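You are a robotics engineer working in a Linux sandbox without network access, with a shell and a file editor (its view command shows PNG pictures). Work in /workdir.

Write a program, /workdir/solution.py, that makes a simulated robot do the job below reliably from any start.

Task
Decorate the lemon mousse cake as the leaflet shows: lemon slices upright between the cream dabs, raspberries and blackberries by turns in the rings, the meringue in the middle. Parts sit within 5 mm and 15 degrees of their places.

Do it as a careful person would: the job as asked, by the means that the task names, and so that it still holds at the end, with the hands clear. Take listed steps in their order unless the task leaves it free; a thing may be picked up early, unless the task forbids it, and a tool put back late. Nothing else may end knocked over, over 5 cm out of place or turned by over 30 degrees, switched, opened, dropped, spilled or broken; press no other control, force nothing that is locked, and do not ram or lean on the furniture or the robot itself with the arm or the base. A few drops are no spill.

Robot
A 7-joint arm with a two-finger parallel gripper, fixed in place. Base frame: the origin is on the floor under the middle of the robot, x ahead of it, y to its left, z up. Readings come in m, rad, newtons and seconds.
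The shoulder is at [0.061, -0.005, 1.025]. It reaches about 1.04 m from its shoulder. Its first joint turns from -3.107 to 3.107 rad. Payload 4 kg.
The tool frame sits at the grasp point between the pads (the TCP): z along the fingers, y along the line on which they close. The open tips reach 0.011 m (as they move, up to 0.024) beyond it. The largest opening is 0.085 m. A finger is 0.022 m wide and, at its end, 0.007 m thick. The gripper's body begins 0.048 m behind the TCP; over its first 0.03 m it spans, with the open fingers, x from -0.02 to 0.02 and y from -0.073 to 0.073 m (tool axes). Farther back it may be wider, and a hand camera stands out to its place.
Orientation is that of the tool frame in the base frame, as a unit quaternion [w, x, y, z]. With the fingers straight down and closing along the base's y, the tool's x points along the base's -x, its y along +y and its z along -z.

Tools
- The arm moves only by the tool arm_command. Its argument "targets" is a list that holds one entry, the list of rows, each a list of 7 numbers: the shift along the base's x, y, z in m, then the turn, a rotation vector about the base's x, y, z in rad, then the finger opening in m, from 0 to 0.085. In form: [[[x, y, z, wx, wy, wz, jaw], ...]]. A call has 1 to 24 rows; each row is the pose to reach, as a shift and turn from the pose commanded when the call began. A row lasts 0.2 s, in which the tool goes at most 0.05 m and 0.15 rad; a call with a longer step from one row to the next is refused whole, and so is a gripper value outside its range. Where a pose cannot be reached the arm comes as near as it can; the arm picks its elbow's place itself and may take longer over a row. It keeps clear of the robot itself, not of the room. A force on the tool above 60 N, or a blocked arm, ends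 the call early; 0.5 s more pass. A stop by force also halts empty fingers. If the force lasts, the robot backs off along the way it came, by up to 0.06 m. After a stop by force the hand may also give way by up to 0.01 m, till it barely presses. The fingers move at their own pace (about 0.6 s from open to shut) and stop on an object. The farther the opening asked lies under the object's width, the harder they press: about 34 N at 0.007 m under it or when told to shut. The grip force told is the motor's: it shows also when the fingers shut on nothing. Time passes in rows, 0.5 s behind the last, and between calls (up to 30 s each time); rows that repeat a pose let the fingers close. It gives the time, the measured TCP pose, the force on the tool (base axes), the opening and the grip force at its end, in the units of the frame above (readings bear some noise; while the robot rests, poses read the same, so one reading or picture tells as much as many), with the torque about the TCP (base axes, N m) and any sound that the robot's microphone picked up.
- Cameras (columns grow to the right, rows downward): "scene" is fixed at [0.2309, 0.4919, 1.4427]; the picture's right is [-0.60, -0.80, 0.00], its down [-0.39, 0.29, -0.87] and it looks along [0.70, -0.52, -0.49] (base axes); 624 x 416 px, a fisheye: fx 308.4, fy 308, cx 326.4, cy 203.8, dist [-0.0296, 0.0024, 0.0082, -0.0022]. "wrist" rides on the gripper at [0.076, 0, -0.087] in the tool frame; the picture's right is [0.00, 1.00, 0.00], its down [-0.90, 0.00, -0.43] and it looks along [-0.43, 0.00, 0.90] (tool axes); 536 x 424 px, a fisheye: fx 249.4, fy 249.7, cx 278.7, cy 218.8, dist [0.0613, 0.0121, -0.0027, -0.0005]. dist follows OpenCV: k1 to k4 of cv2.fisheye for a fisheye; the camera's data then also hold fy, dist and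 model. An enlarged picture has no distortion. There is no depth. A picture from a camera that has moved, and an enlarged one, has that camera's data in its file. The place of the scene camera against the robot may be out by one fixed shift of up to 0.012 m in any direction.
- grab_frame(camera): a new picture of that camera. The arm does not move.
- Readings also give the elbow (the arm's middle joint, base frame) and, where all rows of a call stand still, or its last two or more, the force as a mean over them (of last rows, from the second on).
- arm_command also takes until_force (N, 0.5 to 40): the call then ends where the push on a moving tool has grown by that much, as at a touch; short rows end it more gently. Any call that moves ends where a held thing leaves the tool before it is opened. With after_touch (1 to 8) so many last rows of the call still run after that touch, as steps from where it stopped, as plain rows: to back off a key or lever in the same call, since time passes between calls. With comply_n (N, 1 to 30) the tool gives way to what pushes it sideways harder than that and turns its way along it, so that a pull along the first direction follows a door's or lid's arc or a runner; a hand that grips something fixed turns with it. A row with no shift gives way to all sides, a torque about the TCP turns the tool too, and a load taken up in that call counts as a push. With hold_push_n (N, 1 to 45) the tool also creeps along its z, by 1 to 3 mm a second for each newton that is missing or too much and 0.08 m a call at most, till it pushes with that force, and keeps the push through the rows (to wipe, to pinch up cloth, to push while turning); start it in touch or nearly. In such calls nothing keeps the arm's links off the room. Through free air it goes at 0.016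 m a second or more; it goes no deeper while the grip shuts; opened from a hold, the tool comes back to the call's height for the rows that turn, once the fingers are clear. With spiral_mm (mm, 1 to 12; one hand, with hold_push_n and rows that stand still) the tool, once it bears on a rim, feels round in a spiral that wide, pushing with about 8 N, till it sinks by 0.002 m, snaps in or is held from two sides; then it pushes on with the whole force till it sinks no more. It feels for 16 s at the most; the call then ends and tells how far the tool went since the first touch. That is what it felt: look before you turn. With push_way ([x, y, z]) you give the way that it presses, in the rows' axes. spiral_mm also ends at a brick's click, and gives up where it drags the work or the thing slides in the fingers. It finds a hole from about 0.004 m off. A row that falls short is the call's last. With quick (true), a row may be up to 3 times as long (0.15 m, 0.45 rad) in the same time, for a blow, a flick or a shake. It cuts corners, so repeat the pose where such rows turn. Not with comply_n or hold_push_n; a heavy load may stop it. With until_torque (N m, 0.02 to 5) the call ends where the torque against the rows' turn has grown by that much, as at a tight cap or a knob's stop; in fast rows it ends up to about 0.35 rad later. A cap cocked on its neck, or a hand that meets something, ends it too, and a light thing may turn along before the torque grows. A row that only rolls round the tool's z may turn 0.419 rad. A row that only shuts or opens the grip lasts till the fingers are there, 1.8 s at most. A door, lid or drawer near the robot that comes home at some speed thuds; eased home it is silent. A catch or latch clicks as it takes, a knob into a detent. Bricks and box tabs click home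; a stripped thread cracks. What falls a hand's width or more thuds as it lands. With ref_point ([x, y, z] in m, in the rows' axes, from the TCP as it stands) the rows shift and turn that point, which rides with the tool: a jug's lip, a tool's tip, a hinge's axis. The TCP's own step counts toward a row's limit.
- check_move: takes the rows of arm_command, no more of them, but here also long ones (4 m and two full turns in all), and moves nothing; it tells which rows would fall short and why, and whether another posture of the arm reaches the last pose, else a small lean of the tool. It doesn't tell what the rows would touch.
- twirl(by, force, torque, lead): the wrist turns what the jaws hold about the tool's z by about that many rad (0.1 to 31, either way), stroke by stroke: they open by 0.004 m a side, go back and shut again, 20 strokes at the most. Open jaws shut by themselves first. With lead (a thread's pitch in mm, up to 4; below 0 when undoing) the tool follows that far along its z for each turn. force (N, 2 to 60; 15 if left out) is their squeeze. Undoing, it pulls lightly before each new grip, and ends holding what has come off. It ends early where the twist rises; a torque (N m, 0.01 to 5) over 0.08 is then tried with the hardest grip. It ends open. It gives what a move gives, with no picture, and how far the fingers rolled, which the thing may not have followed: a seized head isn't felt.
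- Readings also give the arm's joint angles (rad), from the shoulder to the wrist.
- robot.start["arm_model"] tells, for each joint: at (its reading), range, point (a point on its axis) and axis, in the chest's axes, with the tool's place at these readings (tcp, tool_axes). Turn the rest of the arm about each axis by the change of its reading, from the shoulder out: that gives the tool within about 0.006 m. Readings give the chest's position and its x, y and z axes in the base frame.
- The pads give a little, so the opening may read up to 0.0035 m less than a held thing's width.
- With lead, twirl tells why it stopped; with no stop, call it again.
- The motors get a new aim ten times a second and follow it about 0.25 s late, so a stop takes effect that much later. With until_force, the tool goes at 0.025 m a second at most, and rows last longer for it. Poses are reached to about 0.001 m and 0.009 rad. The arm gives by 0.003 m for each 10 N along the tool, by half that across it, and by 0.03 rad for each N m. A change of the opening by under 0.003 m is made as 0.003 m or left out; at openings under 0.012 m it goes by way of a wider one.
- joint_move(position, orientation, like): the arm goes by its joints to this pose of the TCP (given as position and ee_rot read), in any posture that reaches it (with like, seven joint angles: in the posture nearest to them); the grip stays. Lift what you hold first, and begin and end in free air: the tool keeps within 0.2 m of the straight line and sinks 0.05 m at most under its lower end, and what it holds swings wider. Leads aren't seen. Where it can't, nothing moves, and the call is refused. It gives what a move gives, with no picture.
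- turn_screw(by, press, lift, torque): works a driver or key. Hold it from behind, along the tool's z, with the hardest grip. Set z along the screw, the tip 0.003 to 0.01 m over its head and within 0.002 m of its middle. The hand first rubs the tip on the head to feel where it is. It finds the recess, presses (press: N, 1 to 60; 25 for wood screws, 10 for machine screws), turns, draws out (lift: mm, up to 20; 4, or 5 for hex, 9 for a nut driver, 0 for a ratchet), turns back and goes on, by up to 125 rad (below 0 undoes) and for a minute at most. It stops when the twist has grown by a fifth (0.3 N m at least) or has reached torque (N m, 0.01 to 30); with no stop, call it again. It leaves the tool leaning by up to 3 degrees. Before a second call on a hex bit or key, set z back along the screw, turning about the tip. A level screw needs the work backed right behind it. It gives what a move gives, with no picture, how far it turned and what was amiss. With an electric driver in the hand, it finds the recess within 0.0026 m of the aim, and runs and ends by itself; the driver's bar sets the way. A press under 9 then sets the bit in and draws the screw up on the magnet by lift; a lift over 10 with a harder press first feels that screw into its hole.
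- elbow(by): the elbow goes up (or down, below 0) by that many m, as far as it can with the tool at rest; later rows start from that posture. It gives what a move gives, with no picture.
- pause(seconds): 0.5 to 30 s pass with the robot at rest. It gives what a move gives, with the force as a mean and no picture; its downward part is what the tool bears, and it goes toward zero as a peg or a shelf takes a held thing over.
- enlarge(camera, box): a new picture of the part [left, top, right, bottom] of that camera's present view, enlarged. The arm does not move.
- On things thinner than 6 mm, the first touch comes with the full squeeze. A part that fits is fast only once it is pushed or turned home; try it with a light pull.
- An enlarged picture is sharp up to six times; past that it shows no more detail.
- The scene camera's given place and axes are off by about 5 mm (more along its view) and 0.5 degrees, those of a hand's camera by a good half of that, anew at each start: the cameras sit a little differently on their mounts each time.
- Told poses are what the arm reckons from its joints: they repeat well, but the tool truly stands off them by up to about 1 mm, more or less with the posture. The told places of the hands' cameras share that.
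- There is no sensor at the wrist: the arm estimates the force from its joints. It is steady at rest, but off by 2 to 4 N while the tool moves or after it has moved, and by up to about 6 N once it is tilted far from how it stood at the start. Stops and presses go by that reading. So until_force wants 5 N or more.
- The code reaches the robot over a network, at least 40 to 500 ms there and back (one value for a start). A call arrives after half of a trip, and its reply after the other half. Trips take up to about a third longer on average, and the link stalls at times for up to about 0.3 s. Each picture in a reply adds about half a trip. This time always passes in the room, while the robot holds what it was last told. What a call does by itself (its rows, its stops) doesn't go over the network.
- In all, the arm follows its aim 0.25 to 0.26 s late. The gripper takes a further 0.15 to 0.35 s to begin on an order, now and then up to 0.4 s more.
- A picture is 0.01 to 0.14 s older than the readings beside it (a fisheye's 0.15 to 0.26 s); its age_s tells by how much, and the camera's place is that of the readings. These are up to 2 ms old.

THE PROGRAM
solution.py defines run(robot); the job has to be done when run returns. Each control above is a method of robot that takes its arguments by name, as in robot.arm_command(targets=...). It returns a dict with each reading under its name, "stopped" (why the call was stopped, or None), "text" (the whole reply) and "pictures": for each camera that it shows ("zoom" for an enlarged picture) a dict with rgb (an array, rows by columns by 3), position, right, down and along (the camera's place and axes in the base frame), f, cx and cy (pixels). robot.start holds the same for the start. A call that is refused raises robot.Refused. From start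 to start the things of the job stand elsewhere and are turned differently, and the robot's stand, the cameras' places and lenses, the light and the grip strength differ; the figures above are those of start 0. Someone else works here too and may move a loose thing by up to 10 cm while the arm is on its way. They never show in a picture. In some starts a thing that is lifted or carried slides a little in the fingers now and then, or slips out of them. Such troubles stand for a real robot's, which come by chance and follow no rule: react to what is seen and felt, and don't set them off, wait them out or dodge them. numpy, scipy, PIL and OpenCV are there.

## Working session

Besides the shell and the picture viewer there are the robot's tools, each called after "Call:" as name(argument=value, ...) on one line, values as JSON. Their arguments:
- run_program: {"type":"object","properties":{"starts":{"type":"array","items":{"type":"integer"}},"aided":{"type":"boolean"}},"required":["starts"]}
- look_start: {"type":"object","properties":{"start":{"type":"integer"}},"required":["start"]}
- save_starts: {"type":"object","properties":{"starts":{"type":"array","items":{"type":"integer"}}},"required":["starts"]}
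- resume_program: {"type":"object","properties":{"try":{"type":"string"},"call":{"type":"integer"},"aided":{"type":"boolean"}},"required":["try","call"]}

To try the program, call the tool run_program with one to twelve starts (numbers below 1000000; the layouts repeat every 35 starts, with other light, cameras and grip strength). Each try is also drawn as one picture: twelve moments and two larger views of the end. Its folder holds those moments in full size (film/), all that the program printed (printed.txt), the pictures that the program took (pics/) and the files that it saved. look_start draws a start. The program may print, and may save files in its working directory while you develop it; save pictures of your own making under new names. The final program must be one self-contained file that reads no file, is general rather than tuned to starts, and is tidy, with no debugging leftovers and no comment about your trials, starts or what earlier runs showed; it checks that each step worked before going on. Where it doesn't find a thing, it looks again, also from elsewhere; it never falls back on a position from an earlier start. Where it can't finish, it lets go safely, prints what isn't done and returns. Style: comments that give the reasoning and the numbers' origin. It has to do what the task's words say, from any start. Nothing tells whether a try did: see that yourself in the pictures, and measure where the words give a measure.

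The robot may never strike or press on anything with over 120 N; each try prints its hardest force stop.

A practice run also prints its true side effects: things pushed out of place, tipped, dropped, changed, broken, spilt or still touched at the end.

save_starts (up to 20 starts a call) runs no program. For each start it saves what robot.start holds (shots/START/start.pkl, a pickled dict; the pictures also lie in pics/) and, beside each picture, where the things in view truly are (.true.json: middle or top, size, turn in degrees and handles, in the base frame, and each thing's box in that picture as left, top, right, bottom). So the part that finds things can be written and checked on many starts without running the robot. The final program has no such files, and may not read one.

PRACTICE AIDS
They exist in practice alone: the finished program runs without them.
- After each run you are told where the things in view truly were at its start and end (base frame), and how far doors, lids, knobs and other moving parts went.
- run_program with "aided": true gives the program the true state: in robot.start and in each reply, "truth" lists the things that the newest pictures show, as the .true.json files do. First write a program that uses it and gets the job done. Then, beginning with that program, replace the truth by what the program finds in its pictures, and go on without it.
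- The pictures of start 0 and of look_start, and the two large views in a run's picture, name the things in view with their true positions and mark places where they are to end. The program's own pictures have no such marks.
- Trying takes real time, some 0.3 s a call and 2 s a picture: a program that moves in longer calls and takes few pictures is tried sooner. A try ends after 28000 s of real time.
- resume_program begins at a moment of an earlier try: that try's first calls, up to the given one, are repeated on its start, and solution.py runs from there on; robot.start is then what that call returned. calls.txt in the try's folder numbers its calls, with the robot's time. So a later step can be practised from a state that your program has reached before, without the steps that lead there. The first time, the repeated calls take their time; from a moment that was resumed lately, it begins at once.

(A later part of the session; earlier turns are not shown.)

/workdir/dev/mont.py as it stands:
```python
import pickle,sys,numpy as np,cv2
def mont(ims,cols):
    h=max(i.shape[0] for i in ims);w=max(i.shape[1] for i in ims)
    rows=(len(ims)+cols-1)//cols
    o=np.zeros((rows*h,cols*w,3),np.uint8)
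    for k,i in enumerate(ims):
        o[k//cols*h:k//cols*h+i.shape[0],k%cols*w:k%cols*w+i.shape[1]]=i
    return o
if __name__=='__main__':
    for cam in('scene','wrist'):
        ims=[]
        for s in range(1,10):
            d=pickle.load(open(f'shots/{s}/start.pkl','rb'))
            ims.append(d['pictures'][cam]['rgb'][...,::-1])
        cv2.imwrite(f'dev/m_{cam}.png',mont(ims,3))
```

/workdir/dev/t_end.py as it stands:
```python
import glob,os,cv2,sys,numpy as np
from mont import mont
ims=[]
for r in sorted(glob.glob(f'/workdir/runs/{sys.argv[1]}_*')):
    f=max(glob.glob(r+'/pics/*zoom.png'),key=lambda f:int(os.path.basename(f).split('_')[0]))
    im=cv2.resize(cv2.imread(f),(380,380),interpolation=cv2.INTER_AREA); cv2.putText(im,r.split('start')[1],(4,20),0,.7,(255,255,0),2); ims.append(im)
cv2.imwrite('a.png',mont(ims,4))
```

```bash
cd /workdir; cmp solution.py runs/049_start175034/solution.py && echo same; wc -l solution.py; cd dev; cat judge.py; ./py judge.py <<'EOF'
140010: C 413 457 784 -43; S 429 522 830 -103; S 478 477 830 -163; S 364 503 830 -43; S 462 412 830 137; S 398 392 830 -103; S 349 438 830 -163; R 361 402 829; B 340 474 831; R 487 440 829; B 436 385 831; R 392 530 829; B 465 513 831; M 413 459 834
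140025: C 544 251 784 -48; S 609 264 830 -168; S 564 315 830 -109; S 589 201 830 132; S 499 301 830 132; S 522 188 830 -108; S 478 238 830 -168; R 487 201 829; B 560 176 831; R 529 326 829; B 471 274 831; R 615 228 829; B 600 301 831; M 544 251 834
175002: C 540 275 784 32; S 596 310 830 -148; S 599 243 830 152; S 537 342 830 -88; S 542 208 830 -89; S 480 306 830 151; S 482 239 830 -148; R 580 211 829; B 504 208 831; R 463 272 829; B 498 339 831; R 576 342 829; B 615 278 831; M 540 275 834
175007: C 514 180 784 -35; S 575 208 830 -156; S 569 141 830 145; S 520 246 830 -96; S 507 112 830 -95; S 460 219 830 145; S 453 152 830 -156; R 558 242 829; B 590 173 831; R 546 111 829; B 481 248 831; R 438 187 829; B 470 118 831; M 515 180 834
175012: C 574 377 784 -46; S 640 393 830 -166; S 594 442 830 -106; S 621 329 830 134; S 528 426 830 133; S 555 313 830 -106; S 509 362 830 -166; R 647 356 829; B 630 430 831; R 520 325 829; B 592 303 831; R 556 451 829; B 501 399 831; M 574 377 834
175013: C 530 381 784 -40; S 594 404 830 -160; S 542 447 830 -101; S 581 338 830 139; S 468 359 830 -161; S 479 425 830 139; S 518 315 830 -101; R 481 323 829; B 556 310 831; R 606 367 829; B 455 395 831; R 504 453 829; B 580 439 831; M 531 381 834
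175014: C 494 382 784 -62; S 529 439 830 -122; S 561 379 830 177; S 458 325 830 -122; S 462 441 830 -63; S 524 323 830 -62; S 426 384 830 178; R 496 458 829; B 561 418 831; R 558 342 829; B 429 422 831; R 426 347 829; B 491 306 831; M 494 382 834
175020: C 541 342 784 -47; S 606 357 830 -167; S 560 406 830 -107; S 476 326 830 -167; S 587 292 830 133; S 496 391 830 133; S 521 277 830 -107; R 485 290 829; B 468 364 831; R 613 319 829; B 597 394 831; R 524 416 829; B 558 267 831; M 541 341 834
175024: C 483 242 784 -58; S 550 244 830 -178; S 515 302 830 -118; S 519 185 830 122; S 448 299 830 -58; S 452 183 830 -118; S 415 240 830 -179; R 481 318 829; B 415 277 831; R 550 206 829; B 486 165 831; R 419 202 829; B 549 283 831; M 484 242 834
175026: C 540 357 784 -44; S 605 375 830 -164; S 557 421 830 -104; S 589 310 830 136; S 493 403 830 136; S 524 292 830 -104; S 476 339 830 -164; R 614 338 829; B 560 283 831; R 488 303 829; B 594 411 831; R 520 430 829; B 467 376 831; M 541 357 834
175029: C 500 313 784 -49; S 566 326 830 -170; S 522 375 830 -109; S 544 262 830 131; S 455 363 830 -49; S 478 249 830 -109; S 435 301 830 -169; R 442 263 829; B 427 338 831; R 571 288 829; B 514 238 831; R 486 387 829; B 557 363 831; M 500 313 834
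175031: C 597 358 784 -46; S 662 374 830 -167; S 615 422 830 -106; S 643 310 830 134; S 550 407 830 134; S 578 294 830 -106; S 532 343 830 -166; R 670 337 829; B 615 285 831; R 542 306 829; B 524 380 831; R 579 432 829; B 652 410 831; M 598 358 834
175032: C 574 401 784 -36; S 635 429 830 -155; S 581 468 830 -96; S 629 362 830 144; S 520 440 830 144; S 567 335 830 -96; S 513 374 830 -156; R 529 339 829; B 498 408 831; R 650 394 829; B 605 332 831; R 543 471 829; B 618 463 831; M 574 401 834
175034: C 534 339 784 -39; S 597 363 830 -160; S 544 405 830 -99; S 585 296 830 140; S 482 382 830 141; S 523 273 830 -99; S 471 316 830 -159; R 508 411 829; B 458 352 831; R 609 327 829; B 560 268 831; R 485 280 829; B 582 398 831; M 534 340 834
EOF
./py t_end.py 049; ls -la a.png
```

```text
same
2202 solution.py
"""judge.py: reads 'truly, at the end' lines (compact or full) from stdin"""
import sys,re,numpy as np
from score import judge
N={'C':'lemon mousse cake','S':'lemon slice','R':'raspberry','B':'blackberry','M':'meringue'}
for line in sys.stdin:
    if not line.strip(): continue
    name,rest=line.split(':',1); T=[]
    for item in rest.split(';'):
        k,*v=item.split(); v=list(map(float,v))
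        T.append(dict(name=N[k],centre=np.array(v[:3])/1000,yaw=v[3] if len(v)>3 else 0))
    print(name,judge(T))
140010 OK   m 2.0 | l 1.1 1.1 0.6 0.9 0.6 0.8 | r 0.8 0.5 1.4 | b 1.2 1.1 0.7
140025 OK   m 0.0 | l 1.2 0.9 0.6 0.6 1.6 1.2 | r 1.1 1.2 1.5 | b 0.9 1.0 1.1
175002 OK   m 0.0 | l 1.1 0.8 0.8 0.6 1.1 1.4 | r 0.7 1.2 0.6 | b 0.6 1.9 1.1
175007 OK   m 1.0 | l 0.7 0.8 0.9 1.8 1.2 0.7 | r 0.7 0.5 0.7 | b 0.7 1.3 0.7
175012 OK   m 0.0 | l 1.1 1.7 0.7 1.1 0.8 1.3 | r 0.5 1.2 0.7 | b 1.4 0.7 1.2
175013 OK   m 1.0 | l 1.2 0.6 0.6 1.4 1.1 0.6 | r 0.6 1.5 0.8 | b 0.7 1.0 1.3
175014 OK   m 0.0 | l 0.7 0.8 0.7 0.8 1.5 1.2 | r 0.8 0.7 1.2 | b 0.6 0.8 0.6
175020 OK   m 1.0 | l 0.6 0.8 1.1 1.2 0.9 1.1 | r 0.7 1.1 0.5 | b 0.6 0.7 1.1
175024 OK   m 1.0 | l 0.6 1.1 0.7 0.7 0.7 1.2 | r 0.8 0.6 0.7 | b 1.2 1.2 1.8
175026 OK   m 1.0 | l 0.9 1.4 1.1 1.4 0.5 0.8 | r 0.8 1.2 1.1 | b 1.4 1.5 1.1
175029 OK   m 0.0 | l 0.6 1.5 0.7 1.3 0.8 1.2 | r 0.8 1.0 0.9 | b 1.3 0.8 0.6
175031 OK   m 1.0 | l 0.5 0.8 0.8 1.1 0.8 1.3 | r 0.5 1.0 0.7 | b 1.0 1.2 1.0
175032 OK   m 0.0 | l 0.9 0.6 1.0 0.7 0.8 0.6 | r 0.8 1.1 0.8 | b 1.1 0.7 1.0
175034 OK   m 1.0 | l 0.7 0.7 1.4 1.0 0.7 1.2 | r 1.7 0.5 1.3 | b 1.5 1.3 0.5
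-rw-r--r-- 1 agent agent 2723839 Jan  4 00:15 a.png
```

```bash
cd /workdir; ls runs | tail -20; ls runs/049_start175013; cat dev/t_end.py
```

```text
045_start2113
045_start2125
046_start2106
046_start2113
046_start2125
047_start140025
048_start140010
048_start140025
049_start175002
049_start175007
049_start175012
049_start175013
049_start175014
049_start175020
049_start175024
049_start175026
049_start175029
049_start175031
049_start175032
049_start175034
calls.txt
film
film.png
pics
printed.txt
solution.py
import glob,os,cv2,sys,numpy as np
from mont import mont
ims=[]
for r in sorted(glob.glob(f'/workdir/runs/{sys.argv[1]}_*')):
    f=max(glob.glob(r+'/pics/*zoom.png'),key=lambda f:int(os.path.basename(f).split('_')[0]))
    im=cv2.resize(cv2.imread(f),(380,380),interpolation=cv2.INTER_AREA); cv2.putText(im,r.split('start')[1],(4,20),0,.7,(255,255,0),2); ims.append(im)
cv2.imwrite('a.png',mont(ims,4))
```

View /workdir/dev/a.png

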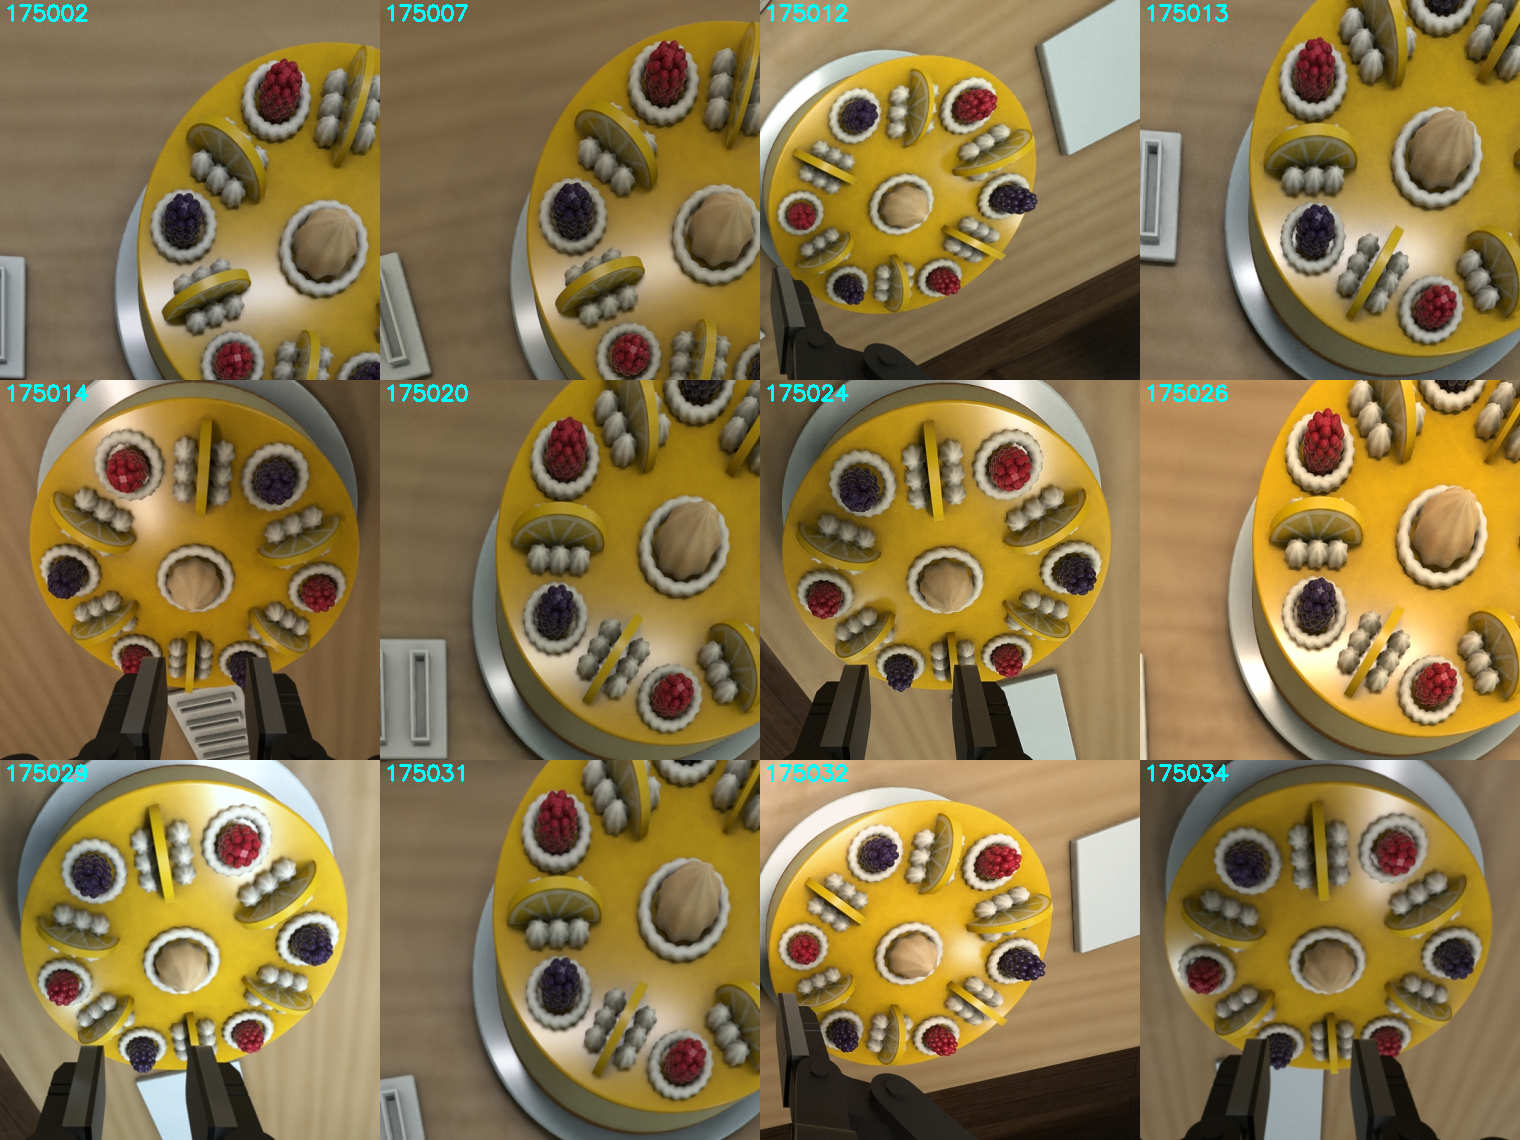

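```bash
cd /workdir; for r in runs/048_* runs/049_*; do echo "== $r"; cat $r/printed.txt | cut -c1-200 | head -20; grep -c "" $r/calls.txt; grep -n -i "left the" $r/calls.txt | cut -c1-220; done
```

```text
== runs/048_start140010
Looking again: a move ended early: stopped in row 4: the held thing left the tool; the commanded pose is now the measured one
556
== runs/048_start140025
Looking again: a move ended early: stopped in row 4: the held thing left the tool; the commanded pose is now the measured one
Looking again: the raspberry cannot be got at
Looking again: the raspberry has been moved
Looking again: the raspberry is not where it was
636
== runs/049_start175002
643
== runs/049_start175007
616
== runs/049_start175012
Looking again: the cake has been moved
529
== runs/049_start175013
Looking again: a move ended early: stopped in row 4: the held thing left the tool; the commanded pose is now the measured one
Looking again: a move ended early: stopped in row 5: the held thing left the tool; the commanded pose is now the measured one
566
== runs/049_start175014
Looking again: a move ended early: stopped in row 4: the held thing left the tool; the commanded pose is now the measured one
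Looking again: a move ended early: stopped in row 4: the held thing left the tool; the commanded pose is now the measured one
728
== runs/049_start175020
Looking again: the meringue has been moved
Looking again: a move ended early: stopped in row 3: the held thing left the tool; the commanded pose is now the measured one
554
== runs/049_start175024
561
== runs/049_start175026
613
== runs/049_start175029
557
== runs/049_start175031
571
== runs/049_start175032
569
== runs/049_start175034
565
```

```bash
cd /workdir; cat dev/score.py; grep -n -i -E "truth|open\(|imwrite|pickle|\.save|trial|earlier run|start [0-9]|debug" solution.py; sed -n 1,60p solution.py
```

```text
"""score.py PREFIX : judges aided runs by the truth in their logs"""
import os,sys,glob,pickle,re,numpy as np
def judge(T):
    cake=[t for t in T if 'mousse cake' in t['name']]
    if not cake: return 'no cake in truth'
    c=np.array(cake[0]['centre']); yaw=np.radians(cake[0]['yaw']); out=[]; ok=True; par={}
    for name,z in(('meringue',.834),('lemon slice',.8305),('raspberry',.8285),('blackberry',.8305)):
        P=[t for t in T if name in t['name'] and 'rack' not in t['name']]; e=[]; used=set()
        for t in P:
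            d=np.array(t['centre'])-c; a=np.arctan2(d[1],d[0])-yaw
            off=0 if name=='lemon slice' else np.pi/6; k=round((a-off)/(np.pi/3)); w=yaw+off+k*np.pi/3
            r={'meringue':0,'lemon slice':.067}.get(name,.076); g=np.r_[c[:2]+r*np.array([np.cos(w),np.sin(w)]),z]
            m=np.linalg.norm(t['centre']-g)*1e3; tw=abs((t['yaw']-np.degrees(w)+90)%180-90) if name=='lemon slice' else 0
            e.append('%.1f'%m+('/t%d'%t['tilt'] if t.get('tilt') else '')+('/y%d'%tw if tw>3 else '')); used.add(k%6); par.setdefault(name,set()).add(k%2)
            ok&=m<5 and t.get('tilt',0)<15 and tw<15
        ok&=len(used)=={'meringue':1,'lemon slice':6}.get(name,3); out.append(name[0]+' '+' '.join(e))
    ok&=len(par.get('raspberry',()))==1 and len(par.get('blackberry',()))==1 and par['raspberry']!=par['blackberry']
    return ('OK  ' if ok else 'FAIL')+' '+' | '.join(out)
if __name__=='__main__':
  for r in sorted(sum([glob.glob(f'/workdir/runs/{p}*') for p in sys.argv[1:]],[])):
    L=pickle.load(open(r+'/log.pkl','rb')); T=[e['reply']['truth'] for e in L if e['reply'].get('truth')]
    print(r[14:],judge(T[-1]) if T else '')
    for l in open(r+"/out.txt") if os.environ.get("V") else ():
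        if 'TROUBLE' in l or 'Error' in l or 'NOT' in l: print('     ',l.strip()[:110])
"""Decorates the lemon mousse cake as its leaflet shows.

The leaflet's steps, in their order: the meringue in the middle ring, six lemon slices upright
between the cream dabs, three raspberries in every other ring, three blackberries in the rest.

All is measured with the hand camera, whose mount is first calibrated on the cake and the
fingertips. For each part the robot maps the table, measures the part in two close views, chooses
a grip that is clear of things both where the part lies and where it is to go, sets it down by
touch and looks whether it sits right. A part that lies on its side is first stood up on the table.
Whatever goes wrong, such as a slip or a thing that has been moved, leads to a fresh look.

Lengths are in m and angles in rad, in the base frame unless another is named.
"""

from contextlib import suppress
from dataclasses import dataclass
from functools import cached_property, lru_cache
from itertools import product

import cv2
import numpy as np
from numpy.lib.stride_tricks import sliding_window_view
from scipy import ndimage
from scipy.spatial.transform import Rotation

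UP = np.array([0.0, 0.0, 1.0])


class Trouble(Exception):
    """A step did not go as planned; the job looks again and tries anew."""


def cheapest(options):
    """Of (cost, thing) pairs the cheapest."""
    return min(options, key=lambda option: option[0], default=(np.inf, None))


def unit(v):
    return v / np.linalg.norm(v, axis=-1, keepdims=True)


def wrap(angle):
    return (angle + np.pi) % (2 * np.pi) - np.pi


def level(angle):
    """The level unit vector(s) with this heading."""
    return np.stack([np.cos(angle), np.sin(angle), np.zeros_like(angle, float)], -1)


def heading(v):
    return np.arctan2(v[..., 1], v[..., 0])


def gap(a, b):
    """The distance of two points as seen from above."""
    return np.linalg.norm((a - b)[..., :2], axis=-1)


def angle_between(a, b):
```

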